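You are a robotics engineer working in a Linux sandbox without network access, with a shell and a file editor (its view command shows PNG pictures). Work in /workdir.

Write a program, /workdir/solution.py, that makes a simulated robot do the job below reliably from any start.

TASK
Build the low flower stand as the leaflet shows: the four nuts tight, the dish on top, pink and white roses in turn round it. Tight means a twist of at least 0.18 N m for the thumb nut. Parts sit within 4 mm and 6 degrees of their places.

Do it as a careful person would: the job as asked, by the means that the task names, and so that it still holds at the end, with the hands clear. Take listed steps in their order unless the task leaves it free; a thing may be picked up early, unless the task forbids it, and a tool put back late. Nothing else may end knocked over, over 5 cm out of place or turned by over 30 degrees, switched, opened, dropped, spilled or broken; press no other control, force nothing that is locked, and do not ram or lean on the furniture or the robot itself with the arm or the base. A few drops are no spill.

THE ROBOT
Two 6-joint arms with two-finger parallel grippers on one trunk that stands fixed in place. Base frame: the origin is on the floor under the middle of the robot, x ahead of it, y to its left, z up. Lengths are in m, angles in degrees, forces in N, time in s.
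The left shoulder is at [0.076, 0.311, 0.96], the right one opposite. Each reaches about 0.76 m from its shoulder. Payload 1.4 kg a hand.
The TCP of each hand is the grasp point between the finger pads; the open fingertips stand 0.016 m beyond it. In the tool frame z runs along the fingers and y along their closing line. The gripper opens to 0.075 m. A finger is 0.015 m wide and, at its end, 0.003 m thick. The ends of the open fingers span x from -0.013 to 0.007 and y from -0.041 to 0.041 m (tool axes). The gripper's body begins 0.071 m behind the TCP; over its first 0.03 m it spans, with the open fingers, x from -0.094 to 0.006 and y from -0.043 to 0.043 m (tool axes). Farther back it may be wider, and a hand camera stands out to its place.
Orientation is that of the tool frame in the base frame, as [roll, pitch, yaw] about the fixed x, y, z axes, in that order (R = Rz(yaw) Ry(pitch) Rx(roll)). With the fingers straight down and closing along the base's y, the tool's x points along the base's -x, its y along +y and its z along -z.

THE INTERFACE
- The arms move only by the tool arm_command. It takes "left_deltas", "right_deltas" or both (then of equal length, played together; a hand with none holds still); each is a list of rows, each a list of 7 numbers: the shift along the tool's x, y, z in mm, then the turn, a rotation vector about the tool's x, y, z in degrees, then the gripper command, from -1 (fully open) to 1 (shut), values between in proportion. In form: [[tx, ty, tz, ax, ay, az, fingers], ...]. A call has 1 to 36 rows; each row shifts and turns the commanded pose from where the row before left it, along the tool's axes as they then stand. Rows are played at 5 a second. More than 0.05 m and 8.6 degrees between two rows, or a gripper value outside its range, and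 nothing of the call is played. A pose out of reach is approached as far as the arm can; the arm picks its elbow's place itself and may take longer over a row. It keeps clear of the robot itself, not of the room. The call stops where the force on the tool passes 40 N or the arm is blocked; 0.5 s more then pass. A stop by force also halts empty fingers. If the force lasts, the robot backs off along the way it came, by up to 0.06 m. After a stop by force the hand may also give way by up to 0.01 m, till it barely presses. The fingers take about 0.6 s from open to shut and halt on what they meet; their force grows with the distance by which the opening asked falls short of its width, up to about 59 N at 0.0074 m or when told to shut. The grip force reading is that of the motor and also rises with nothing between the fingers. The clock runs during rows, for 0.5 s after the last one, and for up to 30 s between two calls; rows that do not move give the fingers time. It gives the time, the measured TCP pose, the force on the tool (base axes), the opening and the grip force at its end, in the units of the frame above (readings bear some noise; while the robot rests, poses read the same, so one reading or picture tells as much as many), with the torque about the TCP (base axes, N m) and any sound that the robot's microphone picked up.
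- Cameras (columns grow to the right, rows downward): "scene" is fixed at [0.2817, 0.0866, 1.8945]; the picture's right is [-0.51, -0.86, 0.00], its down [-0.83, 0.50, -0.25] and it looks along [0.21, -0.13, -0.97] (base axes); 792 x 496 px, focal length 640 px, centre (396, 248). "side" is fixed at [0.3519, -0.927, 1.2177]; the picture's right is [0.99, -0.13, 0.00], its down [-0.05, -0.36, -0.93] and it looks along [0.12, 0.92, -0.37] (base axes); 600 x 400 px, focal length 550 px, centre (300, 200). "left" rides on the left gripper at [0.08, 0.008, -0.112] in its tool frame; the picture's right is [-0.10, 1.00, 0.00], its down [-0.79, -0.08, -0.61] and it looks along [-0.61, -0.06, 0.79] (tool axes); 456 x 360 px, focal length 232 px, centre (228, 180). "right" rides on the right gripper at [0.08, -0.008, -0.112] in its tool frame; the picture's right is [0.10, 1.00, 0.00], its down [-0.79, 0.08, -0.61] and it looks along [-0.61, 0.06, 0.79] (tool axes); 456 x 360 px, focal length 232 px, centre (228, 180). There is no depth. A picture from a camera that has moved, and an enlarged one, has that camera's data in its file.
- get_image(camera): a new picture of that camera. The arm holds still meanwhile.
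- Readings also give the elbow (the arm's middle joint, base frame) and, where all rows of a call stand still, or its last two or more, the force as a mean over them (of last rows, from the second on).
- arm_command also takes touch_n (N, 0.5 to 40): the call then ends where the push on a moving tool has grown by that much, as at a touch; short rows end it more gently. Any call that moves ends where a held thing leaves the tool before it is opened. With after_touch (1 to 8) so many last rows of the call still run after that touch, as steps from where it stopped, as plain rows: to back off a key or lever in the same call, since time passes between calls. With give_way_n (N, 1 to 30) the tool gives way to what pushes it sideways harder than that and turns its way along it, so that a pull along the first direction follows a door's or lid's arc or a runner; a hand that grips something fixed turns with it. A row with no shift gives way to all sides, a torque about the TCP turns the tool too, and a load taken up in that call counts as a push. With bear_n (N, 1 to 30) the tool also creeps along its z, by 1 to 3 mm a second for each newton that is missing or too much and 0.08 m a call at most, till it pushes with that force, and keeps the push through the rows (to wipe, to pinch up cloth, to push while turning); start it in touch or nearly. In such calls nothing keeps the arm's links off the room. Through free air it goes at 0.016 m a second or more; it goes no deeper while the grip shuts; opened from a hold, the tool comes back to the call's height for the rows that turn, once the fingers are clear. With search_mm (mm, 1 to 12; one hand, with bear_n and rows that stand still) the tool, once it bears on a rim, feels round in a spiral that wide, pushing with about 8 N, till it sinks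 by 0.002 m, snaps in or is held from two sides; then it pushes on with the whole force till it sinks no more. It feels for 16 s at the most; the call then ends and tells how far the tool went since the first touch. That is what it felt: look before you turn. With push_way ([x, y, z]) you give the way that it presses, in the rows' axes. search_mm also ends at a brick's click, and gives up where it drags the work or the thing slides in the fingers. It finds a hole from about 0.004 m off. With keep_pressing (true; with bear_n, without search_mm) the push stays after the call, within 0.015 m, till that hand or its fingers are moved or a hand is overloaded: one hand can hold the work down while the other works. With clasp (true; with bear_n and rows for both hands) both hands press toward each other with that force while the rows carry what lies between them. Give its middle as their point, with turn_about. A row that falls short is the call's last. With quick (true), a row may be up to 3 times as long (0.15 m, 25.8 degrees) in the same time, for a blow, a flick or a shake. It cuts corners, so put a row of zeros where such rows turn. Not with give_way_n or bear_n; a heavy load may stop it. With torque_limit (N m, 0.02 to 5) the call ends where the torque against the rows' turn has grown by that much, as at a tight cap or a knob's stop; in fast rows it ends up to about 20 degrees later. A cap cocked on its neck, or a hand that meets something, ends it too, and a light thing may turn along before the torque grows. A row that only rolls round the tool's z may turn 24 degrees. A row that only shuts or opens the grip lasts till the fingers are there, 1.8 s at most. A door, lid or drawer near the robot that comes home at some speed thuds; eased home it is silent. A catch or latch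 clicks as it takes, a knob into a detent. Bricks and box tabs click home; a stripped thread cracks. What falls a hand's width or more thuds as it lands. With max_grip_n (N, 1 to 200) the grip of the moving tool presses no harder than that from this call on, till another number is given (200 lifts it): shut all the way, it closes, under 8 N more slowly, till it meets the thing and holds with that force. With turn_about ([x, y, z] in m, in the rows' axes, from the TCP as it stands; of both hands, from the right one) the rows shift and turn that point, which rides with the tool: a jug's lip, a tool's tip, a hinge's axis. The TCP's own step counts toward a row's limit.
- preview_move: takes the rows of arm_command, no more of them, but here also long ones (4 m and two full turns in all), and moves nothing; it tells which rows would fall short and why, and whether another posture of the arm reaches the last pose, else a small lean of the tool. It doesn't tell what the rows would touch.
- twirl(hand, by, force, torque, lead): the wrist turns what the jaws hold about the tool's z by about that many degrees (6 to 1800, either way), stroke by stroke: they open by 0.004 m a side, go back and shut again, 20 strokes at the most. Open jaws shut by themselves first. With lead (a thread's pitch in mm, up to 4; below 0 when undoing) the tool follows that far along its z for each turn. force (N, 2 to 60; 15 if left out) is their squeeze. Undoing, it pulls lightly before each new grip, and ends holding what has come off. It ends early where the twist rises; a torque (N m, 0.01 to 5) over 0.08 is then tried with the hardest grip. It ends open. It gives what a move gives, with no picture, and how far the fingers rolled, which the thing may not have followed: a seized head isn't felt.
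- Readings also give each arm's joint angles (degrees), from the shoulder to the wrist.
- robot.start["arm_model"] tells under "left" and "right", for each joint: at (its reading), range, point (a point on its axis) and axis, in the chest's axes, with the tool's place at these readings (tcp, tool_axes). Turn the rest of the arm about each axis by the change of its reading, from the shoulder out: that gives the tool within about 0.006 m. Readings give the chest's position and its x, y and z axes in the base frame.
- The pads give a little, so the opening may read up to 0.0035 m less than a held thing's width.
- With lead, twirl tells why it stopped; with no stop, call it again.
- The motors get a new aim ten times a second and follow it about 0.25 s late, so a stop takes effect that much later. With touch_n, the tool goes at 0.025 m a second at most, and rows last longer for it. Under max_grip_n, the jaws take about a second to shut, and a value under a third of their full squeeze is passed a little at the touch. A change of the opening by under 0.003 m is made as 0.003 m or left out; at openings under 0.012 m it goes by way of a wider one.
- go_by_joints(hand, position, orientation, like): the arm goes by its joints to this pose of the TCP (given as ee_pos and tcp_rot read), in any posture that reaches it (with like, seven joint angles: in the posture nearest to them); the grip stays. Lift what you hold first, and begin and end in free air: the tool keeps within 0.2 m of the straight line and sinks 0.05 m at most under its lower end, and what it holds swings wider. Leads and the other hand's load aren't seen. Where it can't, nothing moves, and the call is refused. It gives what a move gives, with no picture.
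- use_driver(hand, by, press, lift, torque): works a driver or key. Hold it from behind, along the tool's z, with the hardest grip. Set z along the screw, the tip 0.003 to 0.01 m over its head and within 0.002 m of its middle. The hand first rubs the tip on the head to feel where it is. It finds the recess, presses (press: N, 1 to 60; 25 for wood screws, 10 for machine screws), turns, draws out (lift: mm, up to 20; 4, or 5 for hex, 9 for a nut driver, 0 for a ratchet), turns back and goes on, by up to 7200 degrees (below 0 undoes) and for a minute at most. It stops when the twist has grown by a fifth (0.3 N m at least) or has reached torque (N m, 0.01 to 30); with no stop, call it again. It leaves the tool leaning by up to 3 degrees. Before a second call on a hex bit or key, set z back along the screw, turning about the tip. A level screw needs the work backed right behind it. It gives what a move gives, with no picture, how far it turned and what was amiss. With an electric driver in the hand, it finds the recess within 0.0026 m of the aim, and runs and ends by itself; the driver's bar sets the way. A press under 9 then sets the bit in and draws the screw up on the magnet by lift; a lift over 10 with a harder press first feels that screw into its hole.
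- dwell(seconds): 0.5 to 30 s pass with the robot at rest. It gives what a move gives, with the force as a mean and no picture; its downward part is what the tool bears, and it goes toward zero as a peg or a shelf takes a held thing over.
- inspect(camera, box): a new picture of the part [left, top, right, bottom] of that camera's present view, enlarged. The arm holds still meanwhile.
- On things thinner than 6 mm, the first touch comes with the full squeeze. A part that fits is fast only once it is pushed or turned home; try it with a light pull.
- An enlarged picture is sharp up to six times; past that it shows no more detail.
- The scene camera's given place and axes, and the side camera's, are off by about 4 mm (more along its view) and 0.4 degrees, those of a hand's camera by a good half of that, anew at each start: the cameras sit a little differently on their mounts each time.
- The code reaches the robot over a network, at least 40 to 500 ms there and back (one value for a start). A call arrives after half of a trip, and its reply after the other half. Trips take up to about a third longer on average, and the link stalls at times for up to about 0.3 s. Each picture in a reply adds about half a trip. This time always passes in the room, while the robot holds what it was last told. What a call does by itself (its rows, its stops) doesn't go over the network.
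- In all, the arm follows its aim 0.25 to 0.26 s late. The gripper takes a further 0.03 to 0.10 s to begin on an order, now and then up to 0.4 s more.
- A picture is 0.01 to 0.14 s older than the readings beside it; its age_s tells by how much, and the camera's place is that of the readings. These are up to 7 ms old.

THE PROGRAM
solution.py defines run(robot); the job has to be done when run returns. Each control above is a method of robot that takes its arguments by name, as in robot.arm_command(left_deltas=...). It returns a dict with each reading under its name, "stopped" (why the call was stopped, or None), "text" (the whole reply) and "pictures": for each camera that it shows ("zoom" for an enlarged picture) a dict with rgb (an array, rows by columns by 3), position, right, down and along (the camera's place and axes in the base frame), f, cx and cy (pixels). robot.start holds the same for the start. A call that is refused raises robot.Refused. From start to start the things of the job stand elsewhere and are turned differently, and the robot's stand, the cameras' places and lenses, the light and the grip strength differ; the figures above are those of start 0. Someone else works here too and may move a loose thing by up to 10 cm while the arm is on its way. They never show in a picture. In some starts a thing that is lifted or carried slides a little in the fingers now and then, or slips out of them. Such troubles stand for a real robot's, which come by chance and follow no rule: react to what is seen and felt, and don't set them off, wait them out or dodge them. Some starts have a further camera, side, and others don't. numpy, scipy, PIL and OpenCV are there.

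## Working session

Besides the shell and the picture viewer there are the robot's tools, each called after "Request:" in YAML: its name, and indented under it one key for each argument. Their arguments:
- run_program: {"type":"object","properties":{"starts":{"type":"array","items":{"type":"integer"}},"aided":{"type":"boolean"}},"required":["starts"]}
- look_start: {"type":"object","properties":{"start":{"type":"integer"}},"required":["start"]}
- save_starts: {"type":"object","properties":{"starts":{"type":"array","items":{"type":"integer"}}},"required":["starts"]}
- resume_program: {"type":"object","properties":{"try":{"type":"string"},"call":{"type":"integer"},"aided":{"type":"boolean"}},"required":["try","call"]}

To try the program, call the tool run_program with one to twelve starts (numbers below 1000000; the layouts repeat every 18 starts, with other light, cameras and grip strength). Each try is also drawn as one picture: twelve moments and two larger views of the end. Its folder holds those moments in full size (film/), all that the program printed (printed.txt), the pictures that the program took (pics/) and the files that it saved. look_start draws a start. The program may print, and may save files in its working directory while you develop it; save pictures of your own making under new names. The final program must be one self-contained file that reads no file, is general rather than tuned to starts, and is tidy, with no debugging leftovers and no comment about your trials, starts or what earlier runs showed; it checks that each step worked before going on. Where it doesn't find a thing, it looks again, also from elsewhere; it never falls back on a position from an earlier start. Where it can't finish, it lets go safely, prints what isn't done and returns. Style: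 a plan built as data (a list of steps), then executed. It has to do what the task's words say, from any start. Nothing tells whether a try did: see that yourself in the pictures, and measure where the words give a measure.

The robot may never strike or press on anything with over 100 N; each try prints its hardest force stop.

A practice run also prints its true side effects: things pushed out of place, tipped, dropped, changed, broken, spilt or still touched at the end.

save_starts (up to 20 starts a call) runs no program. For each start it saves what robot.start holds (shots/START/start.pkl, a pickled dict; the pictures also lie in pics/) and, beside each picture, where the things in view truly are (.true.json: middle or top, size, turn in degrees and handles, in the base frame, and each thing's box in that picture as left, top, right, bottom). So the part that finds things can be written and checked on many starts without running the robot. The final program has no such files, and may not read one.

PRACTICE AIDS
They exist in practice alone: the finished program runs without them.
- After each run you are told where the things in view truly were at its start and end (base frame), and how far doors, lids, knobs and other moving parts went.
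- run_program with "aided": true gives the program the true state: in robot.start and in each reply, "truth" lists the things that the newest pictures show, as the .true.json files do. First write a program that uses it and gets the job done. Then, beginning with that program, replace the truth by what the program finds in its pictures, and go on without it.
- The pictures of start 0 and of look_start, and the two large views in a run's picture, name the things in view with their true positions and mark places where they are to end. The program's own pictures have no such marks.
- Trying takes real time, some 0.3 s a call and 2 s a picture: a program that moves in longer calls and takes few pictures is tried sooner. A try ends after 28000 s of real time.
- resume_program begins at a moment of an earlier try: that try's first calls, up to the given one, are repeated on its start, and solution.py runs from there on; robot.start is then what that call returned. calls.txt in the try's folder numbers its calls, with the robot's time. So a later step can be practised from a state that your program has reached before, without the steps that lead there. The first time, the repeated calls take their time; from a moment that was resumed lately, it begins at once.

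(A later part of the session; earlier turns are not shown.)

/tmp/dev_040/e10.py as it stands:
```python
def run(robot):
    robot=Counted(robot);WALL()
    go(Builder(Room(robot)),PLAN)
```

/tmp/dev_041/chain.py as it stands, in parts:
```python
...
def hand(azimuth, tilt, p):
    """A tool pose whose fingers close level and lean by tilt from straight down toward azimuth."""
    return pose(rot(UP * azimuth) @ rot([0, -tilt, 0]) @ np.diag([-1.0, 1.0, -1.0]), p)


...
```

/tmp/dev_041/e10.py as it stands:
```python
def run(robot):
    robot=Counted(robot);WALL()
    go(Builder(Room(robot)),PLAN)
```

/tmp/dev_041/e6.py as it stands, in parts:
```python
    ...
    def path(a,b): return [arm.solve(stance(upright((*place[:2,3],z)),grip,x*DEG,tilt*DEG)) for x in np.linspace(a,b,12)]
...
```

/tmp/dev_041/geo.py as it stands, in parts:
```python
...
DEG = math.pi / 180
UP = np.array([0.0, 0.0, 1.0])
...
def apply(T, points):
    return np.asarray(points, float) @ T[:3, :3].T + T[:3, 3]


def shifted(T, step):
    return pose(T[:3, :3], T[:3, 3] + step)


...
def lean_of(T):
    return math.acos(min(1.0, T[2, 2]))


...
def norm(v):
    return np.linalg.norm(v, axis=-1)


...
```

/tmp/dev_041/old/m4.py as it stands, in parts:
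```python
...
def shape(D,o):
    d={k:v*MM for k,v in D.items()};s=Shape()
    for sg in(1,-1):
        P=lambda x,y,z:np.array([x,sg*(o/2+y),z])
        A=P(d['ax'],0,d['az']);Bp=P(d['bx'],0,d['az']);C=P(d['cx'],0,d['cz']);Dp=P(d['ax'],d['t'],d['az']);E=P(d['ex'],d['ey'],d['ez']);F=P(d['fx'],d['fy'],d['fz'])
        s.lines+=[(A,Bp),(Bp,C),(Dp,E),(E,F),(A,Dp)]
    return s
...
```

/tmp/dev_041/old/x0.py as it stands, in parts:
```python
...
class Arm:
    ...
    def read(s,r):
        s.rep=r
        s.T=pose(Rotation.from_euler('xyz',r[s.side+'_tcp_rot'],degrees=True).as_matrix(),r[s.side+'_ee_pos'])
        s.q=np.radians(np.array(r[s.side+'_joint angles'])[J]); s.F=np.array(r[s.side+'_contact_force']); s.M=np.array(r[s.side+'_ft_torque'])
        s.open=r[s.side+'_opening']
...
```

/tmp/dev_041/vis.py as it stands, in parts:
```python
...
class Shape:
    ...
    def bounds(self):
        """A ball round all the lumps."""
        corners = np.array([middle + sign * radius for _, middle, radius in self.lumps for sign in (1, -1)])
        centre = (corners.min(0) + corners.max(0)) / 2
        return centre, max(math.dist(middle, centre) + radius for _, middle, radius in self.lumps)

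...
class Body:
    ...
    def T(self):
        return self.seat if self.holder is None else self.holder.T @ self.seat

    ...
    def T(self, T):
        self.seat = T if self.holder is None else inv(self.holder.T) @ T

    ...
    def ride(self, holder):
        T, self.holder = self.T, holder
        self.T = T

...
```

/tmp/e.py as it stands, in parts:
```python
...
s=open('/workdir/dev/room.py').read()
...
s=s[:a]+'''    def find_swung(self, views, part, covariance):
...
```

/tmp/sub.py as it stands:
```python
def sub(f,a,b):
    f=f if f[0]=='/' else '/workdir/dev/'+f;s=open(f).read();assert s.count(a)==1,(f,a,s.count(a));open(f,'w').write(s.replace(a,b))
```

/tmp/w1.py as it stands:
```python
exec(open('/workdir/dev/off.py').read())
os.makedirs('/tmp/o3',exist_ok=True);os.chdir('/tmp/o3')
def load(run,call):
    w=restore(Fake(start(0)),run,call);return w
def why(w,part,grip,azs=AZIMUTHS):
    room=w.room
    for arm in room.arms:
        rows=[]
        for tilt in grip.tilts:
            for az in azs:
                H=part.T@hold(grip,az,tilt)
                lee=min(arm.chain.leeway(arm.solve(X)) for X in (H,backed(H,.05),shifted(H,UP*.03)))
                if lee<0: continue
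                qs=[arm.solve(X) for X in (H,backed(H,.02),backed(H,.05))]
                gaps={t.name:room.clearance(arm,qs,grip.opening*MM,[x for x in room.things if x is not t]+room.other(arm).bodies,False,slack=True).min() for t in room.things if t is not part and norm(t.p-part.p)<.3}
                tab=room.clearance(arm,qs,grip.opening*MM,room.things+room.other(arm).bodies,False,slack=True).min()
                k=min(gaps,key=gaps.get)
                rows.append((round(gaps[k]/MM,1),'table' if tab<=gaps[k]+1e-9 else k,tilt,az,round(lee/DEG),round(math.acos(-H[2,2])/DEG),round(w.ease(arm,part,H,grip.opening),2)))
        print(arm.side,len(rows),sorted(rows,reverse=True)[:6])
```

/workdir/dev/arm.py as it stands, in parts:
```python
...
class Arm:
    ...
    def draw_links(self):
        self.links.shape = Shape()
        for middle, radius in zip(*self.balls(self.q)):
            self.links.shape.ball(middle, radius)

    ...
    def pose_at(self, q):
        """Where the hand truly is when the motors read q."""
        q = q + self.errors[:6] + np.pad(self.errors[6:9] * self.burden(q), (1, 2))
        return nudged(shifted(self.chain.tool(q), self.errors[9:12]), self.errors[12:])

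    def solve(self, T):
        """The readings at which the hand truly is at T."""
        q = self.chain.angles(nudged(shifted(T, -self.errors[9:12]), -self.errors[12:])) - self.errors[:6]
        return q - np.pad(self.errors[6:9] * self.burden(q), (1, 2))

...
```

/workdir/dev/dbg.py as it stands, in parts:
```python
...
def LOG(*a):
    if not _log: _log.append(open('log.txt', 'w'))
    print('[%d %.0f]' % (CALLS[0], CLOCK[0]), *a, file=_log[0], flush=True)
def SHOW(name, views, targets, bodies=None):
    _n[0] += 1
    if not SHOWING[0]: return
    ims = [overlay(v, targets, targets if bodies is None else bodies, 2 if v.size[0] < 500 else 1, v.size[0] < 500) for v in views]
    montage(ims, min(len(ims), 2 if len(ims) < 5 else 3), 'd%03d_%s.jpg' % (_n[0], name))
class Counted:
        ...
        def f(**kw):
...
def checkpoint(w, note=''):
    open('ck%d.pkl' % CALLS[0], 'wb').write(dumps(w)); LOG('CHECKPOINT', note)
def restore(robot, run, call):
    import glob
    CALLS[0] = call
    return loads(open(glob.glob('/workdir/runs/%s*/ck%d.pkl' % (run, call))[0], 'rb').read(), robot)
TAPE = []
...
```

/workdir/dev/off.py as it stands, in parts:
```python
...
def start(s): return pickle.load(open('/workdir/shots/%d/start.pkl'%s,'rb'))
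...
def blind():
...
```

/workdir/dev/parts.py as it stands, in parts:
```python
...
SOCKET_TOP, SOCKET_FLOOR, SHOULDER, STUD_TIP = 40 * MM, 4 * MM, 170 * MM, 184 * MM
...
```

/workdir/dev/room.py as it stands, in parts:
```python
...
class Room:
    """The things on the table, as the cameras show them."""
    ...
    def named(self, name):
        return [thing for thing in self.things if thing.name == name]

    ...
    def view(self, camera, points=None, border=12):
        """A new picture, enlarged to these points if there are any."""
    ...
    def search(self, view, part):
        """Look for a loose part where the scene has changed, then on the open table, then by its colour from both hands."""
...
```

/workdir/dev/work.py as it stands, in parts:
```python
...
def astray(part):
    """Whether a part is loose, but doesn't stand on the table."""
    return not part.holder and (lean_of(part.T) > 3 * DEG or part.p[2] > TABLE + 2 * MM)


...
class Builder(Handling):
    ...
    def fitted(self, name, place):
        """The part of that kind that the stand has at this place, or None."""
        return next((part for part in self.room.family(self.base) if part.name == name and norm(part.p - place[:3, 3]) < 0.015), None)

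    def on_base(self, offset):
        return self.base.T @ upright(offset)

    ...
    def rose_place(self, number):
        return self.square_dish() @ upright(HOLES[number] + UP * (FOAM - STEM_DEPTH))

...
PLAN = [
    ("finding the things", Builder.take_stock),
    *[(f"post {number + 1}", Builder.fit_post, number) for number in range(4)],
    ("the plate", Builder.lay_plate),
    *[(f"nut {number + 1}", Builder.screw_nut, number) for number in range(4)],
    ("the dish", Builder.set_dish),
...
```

```bash
cd /workdir; export OMP_NUM_THREADS=1; ls runs | tail -30; for r in 66 68 70 67 73 76; do echo $r; ls runs/041_start$r/ck*.pkl | xargs -n1 basename | tr '\n' ' '; echo; done
cat > /tmp/w2.py <<'E'
exec(open('/tmp/w1.py').read())
blind();checkpoint=lambda *a:0
def test(run,call,name):
    w=load(run,call);fake=w.room.robot
    for a in w.room.arms:
        if not hasattr(a,'grip'): a.grip=None
        fake.T[a.side]=a.reading.copy();fake.op[a.side]=a.opening
    ps=[p for p in w.room.named(name) if astray(p) or p.lost]
    print(run,call,[(p.p.round(3).tolist(),round(lean_of(p.T)/DEG),p.lost) for p in ps])
    step=next(s for s in PLAN if name in s[0] and not (name=='rose' and (s[2]!=ps[0].tint or w.fitted('rose',w.rose_place(s[3])))) and not(name=='post' and w.fitted('post',w.on_base(w.sockets[s[2]]+UP*SOCKET_FLOOR))))
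    t=time.time();LOG('TEST',run,call,step[0])
    for p in ps:p.lost=False
    try: step[1](w,*step[2:]);print('  ok',round(fake.t),round(time.time()-t))
    except Trouble as e: print('  trouble',e,round(time.time()-t))
for a in sys.argv[1:]:
    r,c,n=a.split(',');test('041_start'+r,int(c),n)
print(''.join(l for l in open('log.txt') if any(k in l for k in('TEST','RELAY','option'))))
E
(time timeout 550 python /tmp/w2.py 66,917,dish 68,643,rose) 2>&1 | tail -40 | cut -c1-220
```

```text
039_start71
039_start72
039_start73
039_start74
039_start75
039_start76
040_start65
040_start66
040_start67
040_start68
040_start69
040_start70
040_start71
040_start72
040_start73
040_start74
040_start75
040_start76
041_start65
041_start66
041_start67
041_start68
041_start69
041_start70
041_start71
041_start72
041_start73
041_start74
041_start75
041_start76
66
ck0.pkl ck121.pkl ck173.pkl ck215.pkl ck26.pkl ck275.pkl ck746.pkl ck748.pkl ck77.pkl ck857.pkl ck917.pkl 
68
ck0.pkl ck133.pkl ck177.pkl ck221.pkl ck28.pkl ck282.pkl ck343.pkl ck402.pkl ck459.pkl ck538.pkl ck643.pkl ck645.pkl ck698.pkl ck766.pkl ck768.pkl ck832.pkl ck834.pkl ck85.pkl 
70
ck0.pkl ck1151.pkl ck1153.pkl ck1207.pkl ck1287.pkl ck1289.pkl ck132.pkl ck1412.pkl ck175.pkl ck222.pkl ck28.pkl ck293.pkl ck366.pkl ck439.pkl ck498.pkl ck84.pkl ck917.pkl ck919.pkl ck984.pkl 
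67
ck0.pkl ck102.pkl ck104.pkl ck180.pkl ck182.pkl ck26.pkl ck330.pkl ck411.pkl 
73
ck0.pkl ck104.pkl ck106.pkl ck199.pkl ck201.pkl ck26.pkl ck302.pkl ck304.pkl ck439.pkl 
76
ck0.pkl ck173.pkl ck256.pkl ck258.pkl ck26.pkl ck350.pkl ck99.pkl 
041_start66 917 [([0.644, -0.195, 0.83], 147, False)]
  ok 155 13
041_start68 643 [([0.712, 0.041, 0.743], 65, False)]
  trouble no arm can bring a rose to its place 6
[917 0] TEST 041_start66 917 the dish
[917 0] option dish right -1.0 [ 0.64 -0.19  0.83] 147 to [ 0.54 -0.    0.92] None
[917 0] option dish right -1.0 [ 0.64 -0.19  0.83] 147 to [ 0.59 -0.21  0.74] None
[917 0] option dish right 0.32 [ 0.64 -0.19  0.83] 147 to [ 0.59 -0.21  0.74] (9, 75, -100)
[917 0] RELAY dish [ 0.6  -0.22  0.84] 147
[917 0] option dish right -0.24 [ 0.6  -0.21  0.83] 147 to [ 0.54 -0.    0.92] (9, 75, 138)
[917 0] option dish right 0.19 [ 0.6  -0.21  0.83] 147 to [ 0.59 -0.21  0.74] (9, 75, 126)
[917 0] RELAY dish [ 0.58 -0.25  0.8 ] 68
[917 0] option dish right 0.87 [ 0.58 -0.25  0.76] 39 to [ 0.54 -0.    0.92] (92, 55, 65)
[643 0] TEST 041_start68 643 the pink rose in hole 3
[643 0] option rose left -1.0 [0.71 0.04 0.74] 65 to [0.55 0.08 0.95] None
[643 0] option rose left -1.0 [0.71 0.04 0.74] 65 to [ 0.37 -0.03  0.74] None
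[643 0] option rose left -1.0 [0.71 0.04 0.74] 65 to [ 0.37 -0.03  0.74] None


real	0m19.022s
user	0m17.781s
sys	0m0.217s
```

```bash
cd /workdir; export OMP_NUM_THREADS=1; (time timeout 570 python /tmp/w2.py 70,1287,rose 67,102,post 67,180,post 73,104,post 76,256,post) 2>&1 | tail -70 | cut -c1-200; cat /tmp/dd.py; cat /tmp/tr.py
```

```text
041_start70 1287 [([0.422, -0.056, 0.743], 67, False)]
  ok 114 20
041_start67 102 [([0.559, 0.121, 0.743], 81, False)]
  ok 136 8
041_start67 180 [([0.559, 0.121, 0.744], 81, False)]
  ok 134 6
041_start73 104 [([0.612, 0.163, 0.779], 0, False)]
  trouble no arm can bring a post to its place 0
041_start76 256 [([0.442, -0.061, 0.746], 81, False)]
  trouble no arm can bring a post to its place 0
[1287 0] TEST 041_start70 1287 the white rose in hole 2
[1287 0] option rose right -1.0 [ 0.42 -0.06  0.74] 67 to [0.56 0.1  0.95] None
[1287 0] option rose right -1.0 [ 0.42 -0.06  0.74] 67 to [0.37 0.11 0.74] None
[1287 0] option rose left 0.09 [ 0.42 -0.06  0.74] 67 to [0.37 0.11 0.74] (22, 24, 110)
[1287 0] RELAY rose [0.35 0.09 0.75] 66
[1287 0] option rose left 0.45 [0.35 0.09 0.74] 66 to [0.56 0.1  0.95] (47, 50, 48)
[102 0] TEST 041_start67 102 post 1
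[102 0] option post left -1.0 [0.56 0.12 0.74] 81 to [0.6  0.07 0.74] None
[102 0] option post left -1.0 [0.56 0.12 0.74] 81 to [ 0.41 -0.5   0.74] None
[102 0] option post left -0.42 [0.56 0.12 0.74] 81 to [ 0.41 -0.5   0.74] (82, 24, 120)
[102 0] option post left -1.0 [0.56 0.12 0.74] 81 to [ 0.45 -0.46  0.74] None
[102 0] option post left -0.42 [0.56 0.12 0.74] 81 to [ 0.45 -0.46  0.74] (82, 24, 120)
[102 0] option post left -1.0 [0.56 0.12 0.74] 81 to [ 0.45 -0.5   0.74] None
[102 0] option post left -0.42 [0.56 0.12 0.74] 81 to [ 0.45 -0.5   0.74] (82, 24, 120)
[102 0] option post left -1.0 [0.56 0.12 0.74] 81 to [0.41 0.55 0.74] None
[102 0] option post left 0.03 [0.56 0.12 0.74] 81 to [0.41 0.55 0.74] (82, 24, 120)
[102 0] RELAY post [0.46 0.47 0.75] 90
[102 0] option post left 0.54 [0.46 0.48 0.75] 90 to [0.6  0.07 0.74] (82, 30, 61)
[180 0] TEST 041_start67 180 post 1
[180 0] option post left -1.0 [0.56 0.12 0.74] 81 to [0.6  0.07 0.74] None
[180 0] option post left -1.0 [0.56 0.12 0.74] 81 to [ 0.41 -0.5   0.74] None
[180 0] option post left -0.42 [0.56 0.12 0.74] 81 to [ 0.41 -0.5   0.74] (82, 24, 120)
[180 0] option post left -1.0 [0.56 0.12 0.74] 81 to [ 0.45 -0.46  0.74] None
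[180 0] option post left -0.42 [0.56 0.12 0.74] 81 to [ 0.45 -0.46  0.74] (82, 24, 120)
[180 0] option post left -1.0 [0.56 0.12 0.74] 81 to [ 0.45 -0.5   0.74] None
[180 0] option post left -0.42 [0.56 0.12 0.74] 81 to [ 0.45 -0.5   0.74] (82, 24, 120)
[180 0] option post left -1.0 [0.56 0.12 0.74] 81 to [0.41 0.55 0.74] None
[180 0] option post left 0.03 [0.56 0.12 0.74] 81 to [0.41 0.55 0.74] (82, 24, 120)
[180 0] RELAY post [0.46 0.47 0.75] 90
[180 0] option post left 0.75 [0.46 0.48 0.75] 90 to [0.6  0.07 0.74] (82, 30, 61)
[104 0] TEST 041_start73 104 post 1
[104 0] option post left -1.0 [0.61 0.16 0.78] 0 to [0.62 0.07 0.74] None
[104 0] option post left -1.0 [0.61 0.16 0.78] 0 to [0.48 0.51 0.74] None
[104 0] option post left -1.0 [0.61 0.16 0.78] 0 to [0.48 0.51 0.74] None
[256 0] TEST 041_start76 256 post 3
[256 0] option post right -1.0 [ 0.44 -0.06  0.75] 81 to [ 0.47 -0.07  0.74] None
[256 0] option post right -1.0 [ 0.44 -0.06  0.75] 81 to [ 0.41 -0.5   0.74] None
[256 0] option post right -1.0 [ 0.44 -0.06  0.75] 81 to [ 0.41 -0.5   0.74] None


real	0m35.312s
user	0m34.224s
sys	0m0.145s
import sys,glob,os,re
# for each DROP in a run dir: the truth and the following search results
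for d in sys.argv[1:]:
    print('==',d)
    L=open(d+'/log.txt').read().split('\n');k=0
    for l in L:
        if 'DROP' in l: k=0
        if re.search('DROP|DONE (?!post|find)|FAILED|RELAY',l) or (k<7 and re.search('SEARCH|TRUTH|TROUBLE|SLOT',l) and (k:=k+1)): print(l[:170])
import sys,re,ast
import numpy as np
for d in sys.argv[1:]:
    prev=None;print(d)
    for l in open(d+'/log.txt'):
        if 'DROP' in l: print(' ',l.strip()[:70],end=' -> ')
        if 'TRUTH' in l and prev and 'DROP' in prev or ('TRUTH' in l and last_drop):
            v=ast.literal_eval(l.split('TRUTH')[1]);print([x for x in v if abs(x[2]-.776)>.0015 and abs(x[2]-.979)>.002]);last_drop=False
        if 'DROP' in l: last_drop=True
        elif prev is None: last_drop=False
        prev=l
```

```bash
cd /workdir; python /tmp/dd.py runs/041_start75 runs/041_start66 runs/041_start70 runs/041_start68 | cut -c1-190 | grep -v DONE | head -120; ls runs/041_start75/pics | sed -n 1,5p; cat runs/041_start75/pics/$(ls runs/041_start75/pics | grep zoom.json | tail -1)
```

```text
== runs/041_start75
[246 527] DROP plate 5 11 [0.6257, 0.3175, 0.9613]
[248 529] TRUTH [[0.631, 0.315, 0.751]]
[248 529] TROUBLE the plate has slipped out of the fingers 
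[260 539] SEARCH plate scene [0.   0.88] (array([0.62, 0.32, 0.74]), 0)
[312 671] DROP nut 20 26 [0.5983, -0.0245, 0.9877]
[314 673] TRUTH [[0.584, 0.012, 0.928], [0.353, 0.275, 0.751]]
[314 673] TROUBLE the nut has slipped out of the fingers 
[330 686] SEARCH nut scene [0.   0.24 0.23 0.24 0.41 0.29 0.3 ] (array([ 0.59, -0.08,  0.93]), 90)
[334 686] SEARCH nut scene [0.   0.63 0.   0.7  0.66] (array([0.58, 0.01, 0.92]), 0)
[338 706] TROUBLE the nut is not where it was 
[353 717] SEARCH nut scene [0.   0.24 0.24 0.23 0.39 0.3  0.  ] (array([ 0.59, -0.08,  0.93]), 90)
[353 717] SEARCH nut scene [0] None
[704 1254] FAILED nut a
[737 1315] DROP nut 5 11 [0.455, 0.2651, 0.8277]
[739 1318] TRUTH [[0.584, 0.012, 0.928], [0.409, 0.319, 0.751]]
[739 1318] TROUBLE the nut has slipped out of the fingers 
[749 1328] SEARCH nut scene [0.   0.75] (array([0.4 , 0.32, 0.74]), 0)
[794 1431] DROP dish 5 11 [0.643, -0.1849, 0.8911]
[796 1433] TRUTH [[0.632, -0.19, 0.792]]
[796 1433] TROUBLE the dish has slipped out of the fingers 
[806 1445] SEARCH dish scene [0.   0.93] (array([ 0.62, -0.19,  0.74]), 0)
[856 1572] DROP rose 7 12 [0.5051, -0.2177, 0.8286]
[858 1574] TRUTH [[0.507, -0.218, 0.776], [0.45, -0.2, 0.776], [0.49, -0.275, 0.776], [0.432, -0.258, 0.776], [0.472, -0.333, 0.776], [0.415, -0.315, 0.776], [0.454, -0.3
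[858 1574] TROUBLE the rose has slipped out of the fingers 
[868 1591] SLOT 0.023454169
[923 1718] DROP rose 2 8 [0.449, -0.3911, 0.8237]
[925 1720] TRUTH [[0.593, 0.023, 0.979], [0.45, -0.2, 0.776], [0.49, -0.275, 0.776], [0.432, -0.258, 0.776], [0.472, -0.333, 0.776], [0.415, -0.315, 0.776], [0.455, -0.39
[925 1720] TROUBLE the rose has slipped out of the fingers 
[934 1729] SLOT 0.031632394
[983 1836] DROP rose 3 9 [0.4832, -0.3277, 0.883]
[985 1838] TRUTH [[0.593, 0.023, 0.979], [0.45, -0.2, 0.776], [0.49, -0.275, 0.776], [0.433, -0.258, 0.776], [0.425, -0.408, 0.796], [0.415, -0.315, 0.776], [0.518, 0.055
[985 1838] TROUBLE the rose has slipped out of the fingers 
[994 1850] SLOT 0.08731984
[1000 1850] SEARCH rose scene [0.   0.27 0.34 0.   0.32 0.28 0.5 ] (array([ 0.57, -0.07,  0.92]), 63)
[1002 1850] SEARCH rose scene [0.   0.44 0.23] (array([ 0.45, -0.32,  0.77]), 68)
[1012 1866] SEARCH rose left [0.   0.4  0.49 0.4  0.32 0.29 0.49] (array([0.52, 0.08, 0.77]), 0)
[1021 1886] SEARCH rose right [0.   0.44 0.45 0.4 ] (array([0.42, 0.01, 0.83]), 180)
[1368 2496] FAILED the pink rose in hole 5
[1388 2544] DROP rose 15 21 [0.5575, -0.0551, 1.0523]
[1390 2546] TRUTH [[0.593, 0.023, 0.979], [0.45, -0.2, 0.776], [-0.129, -1.31, 0.018], [0.433, -0.258, 0.776], [0.424, -0.408, 0.796], [0.415, -0.315, 0.776], [0.518, 0.0
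[1390 2546] TROUBLE the rose has slipped out of the fingers 
[1399 2558] SLOT 0.09043016
[1405 2558] SEARCH rose scene [0.   0.5  0.   0.25 0.23 0.   0.29] (array([ 0.57, -0.07,  0.92]), 63)
[1406 2558] SEARCH rose scene [0.   0.45] (array([ 0.47, -0.26,  0.77]), 68)
[1415 2573] SEARCH rose left [0.   0.35 0.45 0.   0.41 0.42] (array([0.42, 0.08, 0.78]), 69)
[1425 2593] SEARCH rose right [0.   0.49 0.43 0.29 0.3 ] (array([ 0.43, -0.09,  0.78]), 68)
[1745 3162] FAILED the pink rose in hole 7
[1763 3210] DROP rose 5 11 [0.4482, -0.195, 0.8302]
[1765 3212] TRUTH [[0.593, 0.023, 0.979], [0.448, -0.201, 0.776], [-0.123, -1.305, 0.018], [0.433, -0.258, 0.776], [0.424, -0.408, 0.796], [0.415, -0.315, 0.776], [0.518,
[1765 3212] TROUBLE the rose has slipped out of the fingers 
[1775 3229] SLOT 0.016429963
[1824 3347] DROP rose 7 12 [0.392, -0.3636, 0.8408]
[1826 3349] TRUTH [[0.593, 0.023, 0.979], [0.561, 0.055, 0.979], [-0.123, -1.305, 0.018], [0.432, -0.257, 0.776], [0.353, -0.473, 0.754], [0.414, -0.315, 0.776], [0.518, 
[1826 3349] TROUBLE the rose has slipped out of the fingers 
[1835 3359] SLOT 0.0143902935
[1855 3401] TROUBLE the rose lies badly in the fingers 
[1862 3414] RELAY rose [0.4  0.1  0.75] 57
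[1877 3452] SLOT 0.16970983
[1878 3452] SEARCH rose scene [0.   0.61] (array([0.4 , 0.1 , 0.74]), 65)
[1884 3452] SEARCH rose scene [0.   0.59 0.39 0.37 0.   0.4  0.  ] (array([0.4 , 0.1 , 0.74]), 65)
== runs/041_start66
[234 464] DROP plate 5 11 [0.6523, 0.3352, 0.8072]
[236 466] TRUTH [[0.642, 0.336, 0.751]]
[236 466] TROUBLE the plate has slipped out of the fingers 
[248 477] SEARCH plate scene [0.   0.87] (array([0.64, 0.34, 0.74]), 0)
[297 596] DROP nut 14 20 [0.4959, 0.1206, 1.0084]
[299 598] TRUTH [[0.399, 0.328, 0.751], [0.462, 0.369, 0.751]]
[299 598] TROUBLE the nut has slipped out of the fingers 
[316 612] SEARCH nut scene [0.   0.3  0.34 0.   0.21 0.   0.  ] (array([0.48, 0.1 , 0.75]), 90)
[317 612] SEARCH nut scene [0. 0.] None
[326 626] SEARCH nut left [0.   0.28 0.26 0.31 0.38 0.37] (array([0.44, 0.08, 0.78]), 0)
[338 646] SEARCH nut right [0.   0.36 0.43 0.34 0.   0.39 0.35] (array([0.45, 0.04, 0.78]), 90)
[350 665] SEARCH nut left [0.   0.4  0.32 0.29 0.34 0.34 0.22] (array([0.45, 0.07, 0.79]), 90)
[746 1249] FAILED nut a
[766 1288] DROP nut 16 22 [0.483, 0.1205, 0.9657]
[768 1290] TRUTH [[0.397, 0.21, 0.752], [0.462, 0.369, 0.751]]
[768 1290] TROUBLE the nut has slipped out of the fingers 
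[782 1301] SEARCH nut scene [0.   0.49 0.34 0.26 0.  ] (array([0.39, 0.22, 0.75]), 90)
[784 1301] SEARCH nut scene [0.   0.49 0.  ] (array([0.39, 0.22, 0.75]), 90)
[793 1314] SEARCH nut left [0.   0.27 0.28 0.31 0.32 0.36] (array([0.57, 0.07, 0.77]), 0)
[805 1334] SEARCH nut right [0.   0.42 0.51 0.3  0.36 0.42 0.  ] (array([0.44, 0.04, 0.79]), 90)
[817 1353] SEARCH nut left [0.   0.48 0.44 0.32 0.39 0.25 0.41] (array([0.39, 0.22, 0.75]), 90)
[875 1488] DROP dish 12 18 [0.5358, -0.0435, 1.0985]
[877 1490] TRUTH [[0.623, -0.208, 0.787]]
[877 1490] TROUBLE the dish has slipped out of the fingers 
[887 1502] SEARCH dish scene [0.   0.77] (array([ 0.64, -0.2 ,  0.83]), 147)
[887 1502] TROUBLE no arm can bring a dish to its place 
[892 1510] TROUBLE no arm can bring a dish to its place 
[897 1514] TROUBLE no arm can bring a dish to its place 
[902 1519] TROUBLE no arm can bring a dish to its place 
[917 1530] FAILED the dish
== runs/041_start70
[245 514] DROP plate 4 10 [0.6402, 0.3727, 0.9387]
[247 516] TRUTH [[0.643, 0.367, 0.751]]
[247 516] TROUBLE the plate has slipped out of the fingers 
[260 526] SEARCH plate scene [0.   0.98] (array([0.64, 0.37, 0.74]), 0)
[317 659] DROP nut 9 15 [0.5368, 0.2865, 0.9038]
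[319 661] TRUTH [[0.508, 0.318, 0.751], [0.458, 0.405, 0.751]]
[319 661] TROUBLE the nut has slipped out of the fingers 
[336 670] SEARCH nut scene [0.   0.74 0.18 0.   0.23 0.   0.  ] (array([0.5 , 0.32, 0.74]), 0)
[388 792] DROP nut 11 17 [0.5152, 0.25, 0.9502]
[390 794] TRUTH [[0.508, 0.318, 0.751], [0.339, 0.184, 0.752]]
[390 794] TROUBLE the nut has slipped out of the fingers 
[406 804] SEARCH nut scene [0.   0.64 0.   0.16 0.29 0.   0.15] (array([0.32, 0.18, 0.75]), 90)
[458 926] DROP dish 5 11 [0.6257, -0.1409, 1.0363]
[460 928] TRUTH [[0.637, -0.138, 0.792]]
[460 928] TROUBLE the dish has slipped out of the fingers 
[471 939] SEARCH dish scene [0.   0.98] (array([ 0.63, -0.14,  0.74]), 0)
[518 1065] DROP rose 9 15 [0.4832, -0.113, 1.0856]
[520 1067] TRUTH [[0.493, -0.113, 0.776], [0.438, -0.092, 0.776], [0.474, -0.169, 0.776], [0.417, -0.148, 0.776], [0.453, -0.225, 0.776], [0.397, -0.204, 0.776], [0.432, 
[520 1067] TROUBLE the rose has slipped out of the fingers 
[531 1081] SLOT 0.091028295
[537 1081] SEARCH rose scene [0.   0.   0.27 0.38 0.32 0.44 0.47] (array([0.41, 0.12, 0.74]), 68)
[539 1081] SEARCH rose scene [0.   0.42 0.37] (array([ 0.5 , -0.12,  0.82]), 180)
[547 1096] SEARCH rose left [0.   0.   0.4  0.29 0.  ] (array([0.43, 0.06, 0.78]), 71)
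[557 1118] SEARCH rose right [0.   0.42 0.38 0.26] (array([ 0.56, -0.13,  0.75]), 63)
[917 1764] FAILED the pink rose in hole 1
[935 1801] DROP rose 7 12 [0.4285, -0.2885, 0.8331]
[937 1803] TRUTH [[0.492, -0.114, 0.776], [0.438, -0.092, 0.776], [0.474, -0.169, 0.776], [0.417, -0.148, 0.776], [0.453, -0.225, 0.776], [0.396, -0.204, 0.776], [0.432, 
000_left.json
000_left.png
000_right.json
000_right.png
000_scene.json
{"position": [0.3015, -0.3585, 0.8197], "right": [0.1893, 0.9675, -0.1679], "down": [0.0607, 0.1591, 0.9854], "along": [0.98, -0.1967, -0.0286], "f": 280.6, "cx": 247.9, "cy": 213.8, "age_s": 0.029}
```

```bash
cd /workdir; export OMP_NUM_THREADS=1; cat > /tmp/w3.py <<'E'
exec(open('/tmp/w1.py').read())
import re,ast
def pic(f):
    j=json.load(open(f[:-4]+'.json'));j['rgb']=cv2.imread(f)[:,:,::-1].copy();return j
class Rec(Fake):
    def setup(s,d,lo,hi):
        fs=[(int(os.path.basename(f).split('_')[0]),f) for f in glob.glob(d+'/pics/*.png')]
        s.scene=pic(min((c,f) for c,f in fs if c>lo and 'scene' in f)[1]);s.c0=min(c for c,f in fs if c>lo and 'scene' in f)
        s.zooms=[p for p in (pic(f) for c,f in fs if s.c0<c<hi and 'zoom' in f) if norm(np.array(p['position'])-s.scene['position'])<.01]
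    def get_image(s,camera): return dict(pictures={camera:s.scene})
    def inspect(s,camera,box):
        sc=s.scene;l,t,r,b=box;k=792/(r-l)
        M=np.float32([[k,0,-(l-.5)*k-.5],[0,k,-(t-.5)*k-.5]])
        out=cv2.warpAffine(sc['rgb'],M,(792,496),flags=cv2.INTER_CUBIC)
        z=dict(sc,f=sc['f']*k,cx=(sc['cx']-l)*k,cy=(sc['cy']-t)*k)
        for p in sorted(s.zooms,key=lambda p:p['f']):
            m=z['f']/p['f'];M=np.float32([[m,0,z['cx']-.5-m*(p['cx']-.5)],[0,m,z['cy']-.5-m*(p['cy']-.5)]])
            w=cv2.warpAffine(p['rgb'],M,(792,496),flags=cv2.INTER_LINEAR);ok=cv2.warpAffine(np.ones(p['rgb'].shape[:2],np.float32),M,(792,496))>.999
            out[ok]=w[ok]
        z['rgb']=out;return dict(pictures={'zoom':z})
Room.look_round=lambda *a:();Room.park_both=lambda s:0
for d in sys.argv[1:]:
    d,*only=d.split(':');D='/workdir/runs/'+d;L=open(D+'/log.txt').read().split('\n');call=lambda l:int(l[1:].split()[0])
    for i,l in enumerate(L):
        if 'DROP' not in l or (only and only[0] not in l): continue
        name=l.split()[3];ck=call(next(x for x in L[i::-1] if 'CHECKPOINT' in x));c=call(l)
        op=next(x for x in L[i::-1] if ' option ' in x);p=np.array(re.search(r'\] option .*?\[(.*?)\]',op).group(1).split(),float)
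        tr=ast.literal_eval(next(x for x in L[i:] if 'TRUTH' in x).split('TRUTH')[1]);tr=[x for x in tr if name!='rose' or (abs(x[2]-.776)>.0015 and abs(x[2]-.979)>.002)]
        rec=Rec(start(0));w=restore(rec,d,ck);room=w.room
        rec.setup(D,ck,ck+1);room.earlier=room.view(room.scene).smooth
        rec.setup(D,c+2,c+45)
        part=min(room.named(name),key=lambda t:norm(t.p-p));part.ride(None);part.lost=True;part.T=shifted(part.T,np.array(ast.literal_eval(l[l.rindex('['):]))-part.p)
        for a in room.arms: a.q=a.solve(a.rest);a.hand.T=a.pose_at(a.q);a.draw_links()
        if name=='rose' and not hasattr(part,'slot'): continue
        LOG('EVENT',d,c,name);t=time.time();Room.back_in_rack=lambda s,r:False
        room.search(room.view(room.scene),part)
        mid=apply(part.T,part.shape.bounds[0]);e=min([norm(mid-x) for x in tr],default=9)
        print(d,c,name,'LOST' if part.lost else 'found' if e<.02 else 'WRONG',mid.round(3).tolist(),round(lean_of(part.T)/DEG),tr,round(time.time()-t),[x.split('scene')[1].split(']')[0] for x in open('log.txt').read().split('EVENT')[-1].split('\n') if 'SEARCH' in x],flush=True)
E
sed -i 's#os.makedirs(./tmp/o3.,exist_ok=True);os.chdir(./tmp/o3.)#_d="/tmp/o3_%d"%os.getpid() if os.environ.get("PAR") else "/tmp/o3";os.makedirs(_d,exist_ok=True);os.chdir(_d)#' /tmp/w1.py
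(PAR=1 timeout 560 python /tmp/w3.py 041_start75:rose 041_start66:nut 041_start70:rose > /tmp/a.txt 2>&1 &  PAR=1 timeout 560 python /tmp/w3.py 041_start68:rose 041_start75:nut 041_start70:nut 041_start68:nut > /tmp/b.txt 2>&1; wait); cut -c1-260 /tmp/a.txt /tmp/b.txt
```

```text
Traceback (most recent call last):
  File "/tmp/w3.py", line 27, in <module>
    op=next(x for x in L[i::-1] if ' option ' in x);p=np.array(re.search(r'\] option .*?\[(.*?)\]',op).group(1).split(),float)
StopIteration
Traceback (most recent call last):
  File "/tmp/w3.py", line 27, in <module>
    op=next(x for x in L[i::-1] if ' option ' in x);p=np.array(re.search(r'\] option .*?\[(.*?)\]',op).group(1).split(),float)
StopIteration
```

```bash
cd /workdir; grep -n "option\|DROP" runs/041_start75/log.txt | sed -n 8,24p | cut -c1-200
```

```text
1954:[1388 2544] DROP rose 15 21 [0.5575, -0.0551, 1.0523]
2476:[1763 3210] DROP rose 5 11 [0.4482, -0.195, 0.8302]
2554:[1824 3347] DROP rose 7 12 [0.392, -0.3636, 0.8408]
```

```bash
cd /workdir; grep -n -B22 "DROP rose 7 12" runs/041_start75/log.txt | sed -n 1,24p | cut -c1-200; grep -n "LOG" /tmp/dev_041/work.py | head -8
```

```text
1188-[839 1519] lock left 660 509 [ 0.3  -0.05 -0.02  0.03 -0.05 -0.04]
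1189-[839 1519]   stand 626 482 [ 0.02 -0.01 -0.08 -0.03 -0.01 -0.01]
1190-[839 1519] look [('dish', [(207, 173), (272, 185)], array([-0.22,  1.  ,  0.21,  0.03,  0.12, -0.12]))]
1191-[839 1519] left dish 358 479
1192-[839 1519] sits dish [-0.22  1.    0.21  0.03  0.12 -0.12]
1193-[839 1519] DONE the dish 127
1194-[839 1519] CHECKPOINT the pink rose in hole 1
1195-[840 1522] route left 0 0 [30. 30.]
1196-[842 1530] route right 0 0 [25.9 30. ]
1197-[846 1537] fetch rose left 0.76 [ 0.5  -0.22  0.75] 65
1198-[848 1548] route left 0.17 0.04 [30.   10.98]
1199-[851 1560] lock left 242 149 [-1.64 -0.33 -0.32  0.12 -0.03 -0.15]
1200-[851 1560] lock left 241 165 [-4.06  0.67 -0.12  0.09 -0.31 -0.46]
1201-[851 1560]   stand 0 0 [0. 0. 0. 0. 0. 0.]
1202-[851 1560] look [('rose rack', [(136, 88)], array([ 1.3 ,  0.6 ,  0.  , -0.  , -0.  ,  0.28])), ('rose', [(12, 10)], array([ 0.11,  0.19, -0.  , -0.02, -0.  ,  0.  ]))]
1203-[853 1563] lock left 292 170 [-0.49 -0.01 -0.55  0.21  0.22  0.08]
1204-[853 1563] lock left 291 165 [-0.44 -0.02 -0.63  0.24  0.34  0.11]
1205-[853 1563]   stand 0 0 [0. 0. 0. 0. 0. 0.]
1206-[853 1563] look [('rose rack', [(104, 61)], array([ 0.3 ,  0.03,  0.  , -0.  , -0.  , -0.12])), ('rose', [(29, 14)], array([ 0.07,  0.1 ,  0.  ,  0.01, -0.08,  0.  ]))]
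1207-[854 1567]    settle [ 1.19  0.42 -0.58 -0.1   0.11 -0.12]
1208-[854 1567] settle miss [ 1.19  0.42 -0.58 -0.1   0.11 -0.12] [0. 0. 0. 0. 0. 0.]
1209-[855 1568] shut 0.0367 11.1 [ 2.67  2.22 -1.59  0.03  0.17 -0.04]
1210:[856 1572] DROP rose 7 12 [0.5051, -0.2177, 0.8286]
--
159:                LOG('fetch', part.name, arm.side, round(ease, 2), part.p, None if grasp is None else round(math.atan2(-grasp[2, 0], -grasp[2, 2]) / DEG))
184:                LOG('relay grasp', arm.side, round(ease, 2), round(math.atan2(-grasp[2, 0], -grasp[2, 2]) / DEG))
189:                LOG('RELAY', arm.held.name, goal[:3, 3], round(lean_of(goal) / DEG))
222:        LOG('settle miss', twist_to(arm.hand.T, part.T @ grasp) / U, arm.trim / DEG)
224:        LOG('shut', arm.opening, arm.reply[arm.side + '_gripper_force'], twist_to(arm.hand.T, part.T @ grasp) / U)
234:        LOG('lifted', arm.opening, arm.reply[arm.side + '_gripper_force'])
261:            LOG('SLID', slide)
306:            LOG('hover', miss / U, arm.trim / DEG)
```

```bash
cd /workdir; export OMP_NUM_THREADS=1; python - <<'E'
exec(open('/tmp/sub.py').read())
sub('/tmp/w3.py',"""if ' option ' in x);p=np.array(re.search(r'\\] option .*?\\[(.*?)\\]',op)""","""if ' option ' in x or ' fetch ' in x);p=np.array(re.search(r'\\] (?:option|fetch) .*?\\[(.*?)\\]',op)""")
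E
(PAR=1 timeout 560 python /tmp/w3.py 041_start75:rose 041_start66:nut 041_start70:rose > /tmp/a.txt 2>&1 &  PAR=1 timeout 560 python /tmp/w3.py 041_start68:rose 041_start75:nut 041_start70:nut 041_start68:nut > /tmp/b.txt 2>&1; wait); cut -c1-260 /tmp/a.txt /tmp/b.txt
```

```text
Traceback (most recent call last):
  File "/tmp/w3.py", line 36, in <module>
    room.search(room.view(room.scene),part)
    ~~~~~~~~~~~^^^^^^^^^^^^^^^^^^^^^^^^^^^^
  File "/workdir/solution.py", line 1112, in search
    best, part.T = max(best, self.search_in(*lead, part), key=lambda match: match[0]), before[1]
                             ~~~~~~~~~~~~~~^^^^^^^^^^^^^
  File "/workdir/solution.py", line 1131, in search_in
    results.append(self.identify(view, pixel, part))
                   ~~~~~~~~~~~~~^^^^^^^^^^^^^^^^^^^
  File "/workdir/solution.py", line 1158, in identify
    if results[1:]: part.T = max(results, key=lambda r: r[0])[1]; SHOW('identify', [closer], [part], self.things)
                                                                  ~~~~^^^^^^^^^^^^^^^^^^^^^^^^^^^^^^^^^^^^^^^^^^^
  File "/workdir/solution.py", line 1492, in SHOW
    ims = [overlay(v, targets, targets if bodies is None else bodies, 2 if v.size[0] < 500 else 1, v.size[0] < 500) for v in views]
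           ~~~~~~~^^^^^^^^^^^^^^^^^^^^^^^^^^^^^^^^^^^^^^^^^^^^^^^^^^^^^^^^^^^^^^^^^^^^^^^^^^^^^^^^^^^^^^^^^^^^^^^^^
  File "/workdir/solution.py", line 1468, in overlay
    P, W = view.outline(b, bodies)
           ~~~~~~~~~~~~^^^^^^^^^^^
  File "/workdir/solution.py", line 311, in outline
    eye = apply(inv(body.T), self.camera.p)
                ~~~^^^^^^^^
  File "/workdir/solution.py", line 48, in inv
    return pose(T[:3, :3].T, -T[:3, :3].T @ T[:3, 3])
                ~^^^^^^^^
TypeError: 'NoneType' object is not subscriptable
Traceback (most recent call last):
  File "/tmp/w3.py", line 36, in <module>
    room.search(room.view(room.scene),part)
    ~~~~~~~~~~~^^^^^^^^^^^^^^^^^^^^^^^^^^^^
  File "/workdir/solution.py", line 1112, in search
    best, part.T = max(best, self.search_in(*lead, part), key=lambda match: match[0]), before[1]
                             ~~~~~~~~~~~~~~^^^^^^^^^^^^^
  File "/workdir/solution.py", line 1131, in search_in
    results.append(self.identify(view, pixel, part))
                   ~~~~~~~~~~~~~^^^^^^^^^^^^^^^^^^^
  File "/workdir/solution.py", line 1158, in identify
    if results[1:]: part.T = max(results, key=lambda r: r[0])[1]; SHOW('identify', [closer], [part], self.things)
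                                                                  ~~~~^^^^^^^^^^^^^^^^^^^^^^^^^^^^^^^^^^^^^^^^^^^
  File "/workdir/solution.py", line 1492, in SHOW
    ims = [overlay(v, targets, targets if bodies is None else bodies, 2 if v.size[0] < 500 else 1, v.size[0] < 500) for v in views]
           ~~~~~~~^^^^^^^^^^^^^^^^^^^^^^^^^^^^^^^^^^^^^^^^^^^^^^^^^^^^^^^^^^^^^^^^^^^^^^^^^^^^^^^^^^^^^^^^^^^^^^^^^
  File "/workdir/solution.py", line 1468, in overlay
    P, W = view.outline(b, bodies)
           ~~~~~~~~~~~~^^^^^^^^^^^
  File "/workdir/solution.py", line 311, in outline
    eye = apply(inv(body.T), self.camera.p)
                ~~~^^^^^^^^
  File "/workdir/solution.py", line 48, in inv
    return pose(T[:3, :3].T, -T[:3, :3].T @ T[:3, 3])
                ~^^^^^^^^
TypeError: 'NoneType' object is not subscriptable
```

```bash
cd /workdir; export OMP_NUM_THREADS=1; python - <<'E'
exec(open('/tmp/sub.py').read())
sub('/workdir/dev/room.py',"if results[1:]: part.T = max(results, key=lambda r: r[0])[1]; SHOW(","if results[1:]: part.T = max(results[1:], key=lambda r: r[0])[1]; SHOW(")
E
./mk.sh work.py e10.py
(PAR=1 timeout 570 python /tmp/w3.py 041_start75:rose 041_start66:nut 041_start70:rose > /tmp/a.txt 2>&1 &  PAR=1 timeout 570 python /tmp/w3.py 041_start68:rose 041_start75:nut 041_start70:nut 041_start68:nut > /tmp/b.txt 2>&1; wait); cut -c1-260 /tmp/a.txt /tmp/b.txt
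```

```text
041_start75 856 rose LOST [0.505, -0.218, 0.863] 0 [] 21 [' [0.   0.   0.   0.1  0.   0.16 0.  ', ' [0.   0.   0.17 0.07 0.25 0.12 0.  ']
041_start75 923 rose LOST [0.449, -0.391, 0.858] 0 [] 22 [' [0.   0.09 0.1  0.07 0.14 0.09 0.05', ' [0.   0.02 0.04 0.35 0.   0.09 0.  ']
041_start75 983 rose LOST [0.483, -0.328, 0.918] 0 [[0.425, -0.408, 0.796]] 13 [' [0.   0.02', ' [0.   0.   0.   0.19 0.24 0.04 0.14']
041_start75 1388 rose LOST [0.557, -0.055, 1.087] 0 [[-0.129, -1.31, 0.018], [0.424, -0.408, 0.796]] 21 [' [0.   0.07 0.05 0.06 0.05 0.05 0.09', ' [0.   0.08 0.06 0.05 0.05 0.   0.08']
041_start75 1763 rose LOST [0.448, -0.195, 0.865] 0 [[-0.123, -1.305, 0.018], [0.424, -0.408, 0.796]] 21 [' [0.   0.07 0.02 0.08 0.06 0.07 0.05', ' [0.   0.06 0.07 0.06 0.   0.07 0.07']
041_start75 1824 rose LOST [0.392, -0.364, 0.875] 0 [[-0.123, -1.305, 0.018], [0.353, -0.473, 0.754]] 18 [' [0.   0.07 0.09 0.11 0.1  0.05 0.  ', ' [0.   0.03 0.03 0.49 0.   0.   0.  ']
041_start66 297 nut WRONG [0.401, 0.218, 0.751] 0 [[0.399, 0.328, 0.751], [0.462, 0.369, 0.751]] 6 [' [0.   0.24 0.31 0.33 0.   0.   0.3 ', ' [0.   0.6  0.27 0.36 0.   0.31 0.  ']
041_start66 766 nut WRONG [0.393, 0.327, 0.751] 0 [[0.397, 0.21, 0.752], [0.462, 0.369, 0.751]] 3 [' [0', ' [0.   0.63 0.05 0.23 0.   0.   0.26']
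041_start70 518 rose WRONG [0.502, 0.158, 0.746] 84 [] 20 [' [0.   0.27 0.27 0.27 0.   0.28 0.  ', ' [0.   0.31 0.32 0.38 0.58 0.1  0.  ']
041_start70 935 rose LOST [0.429, -0.288, 0.868] 0 [] 10 [' [0', ' [0.   0.   0.38 0.26 0.2  0.31 0.07']
041_start70 1004 rose LOST [0.468, 0.023, 1.103] 0 [[0.578, -0.07, 0.014]] 14 [' [0.   0.2  0.31 0.1 ', ' [0.   0.31 0.19 0.16 0.51 0.13 0.  ']
041_start70 1166 rose WRONG [0.507, 0.155, 0.767] 84 [[0.603, -0.076, 0.014]] 10 [' [0', ' [0.   0.25 0.3  0.16 0.   0.53 0.14']
041_start70 1227 rose LOST [0.421, -0.085, 0.984] 0 [[0.45, -0.054, 0.758], [0.603, -0.076, 0.014]] 13 [' [0.   0.05 0.03', ' [0.   0.3  0.2  0.14 0.51 0.13 0.  ']
041_start70 1306 rose LOST [0.474, 0.003, 1.101] 0 [[0.45, -0.054, 0.758], [0.603, -0.076, 0.014], [0.569, 0.157, 0.762]] 11 [' [0', ' [0.   0.25 0.26 0.37 0.15 0.46 0.04']
041_start68 477 rose LOST [0.569, -0.042, 1.098] 0 [[0.702, 0.015, 0.754]] 21 [' [0.   0.   0.   0.07 0.03 0.03 0.33', ' [0.   0.   0.45 0.   0.15 0.04 0.05']
041_start68 612 rose LOST [0.53, -0.16, 0.86] 0 [[0.702, 0.015, 0.754]] 9 [' [0.   0.11 0.24', ' [0.   0.26 0.01']
041_start68 657 rose LOST [0.572, -0.196, 0.858] 0 [[0.702, 0.015, 0.754]] 25 [' [0.   0.13 0.13 0.08 0.14 0.17 0.14', ' [0.   0.06 0.43 0.   0.08 0.12 0.  ']
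041_start68 716 rose LOST [0.573, -0.119, 1.055] 0 [[0.702, 0.015, 0.754], [0.565, -0.051, 0.763]] 14 [' [0.   0.   0.   0.09 0.06 0.06 0.07', ' [0.   0.23 0.01']
041_start68 783 rose LOST [0.511, -0.028, 1.161] 0 [[0.702, 0.015, 0.754], [-0.421, -0.883, 0.018], [0.565, -0.051, 0.763]] 6 [' [0', ' [0.   0.08 0.45 0.  ']
041_start68 846 rose LOST [0.537, -0.246, 0.874] 0 [[0.702, 0.015, 0.754], [-0.675, -0.436, 0.018], [0.565, -0.051, 0.763]] 8 [' [0', ' [0.   0.02 0.09 0.43 0.04']
041_start75 312 nut LOST [0.598, -0.024, 0.999] 0 [[0.584, 0.012, 0.928], [0.353, 0.275, 0.751]] 7 [' [0.   0.   0.23 0.19 0.19 0.19 0.22', ' [0.   0.26 0.06 0.27 0.39 0.26 0.03']
041_start75 737 nut LOST [0.455, 0.265, 0.839] 0 [[0.584, 0.012, 0.928], [0.409, 0.319, 0.751]] 3 [' [0', ' [0.   0.22 0.02 0.01 0.01']
041_start70 317 nut LOST [0.537, 0.286, 0.915] 0 [[0.508, 0.318, 0.751], [0.458, 0.405, 0.751]] 7 [' [0.   0.   0.02 0.   0.12 0.   0.  ', ' [0.   0.   0.25 0.52 0.12 0.12 0.12']
041_start70 388 nut LOST [0.515, 0.25, 0.961] 0 [[0.508, 0.318, 0.751], [0.339, 0.184, 0.752]] 4 [' [0. 0. 0.', ' [0.   0.51 0.12 0.06 0.09 0.   0.  ']
041_start68 301 nut LOST [0.26, 0.18, 0.794] 0 [[0.32, 0.114, 0.751], [0.253, 0.178, 0.751]] 6 [' [0.   0.   0.   0.05 0.1  0.08 0.  ', ' [0.   0.29 0.05 0.13 0.27 0.07']
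041_start68 363 nut LOST [0.428, 0.041, 0.974] 0 [[0.32, 0.114, 0.751], [0.617, 0.028, 0.934]] 7 [' [0.   0.   0.   0.   0.43 0.   0.  ', ' [0.   0.4  0.1  0.06 0.26 0.   0.23']
```

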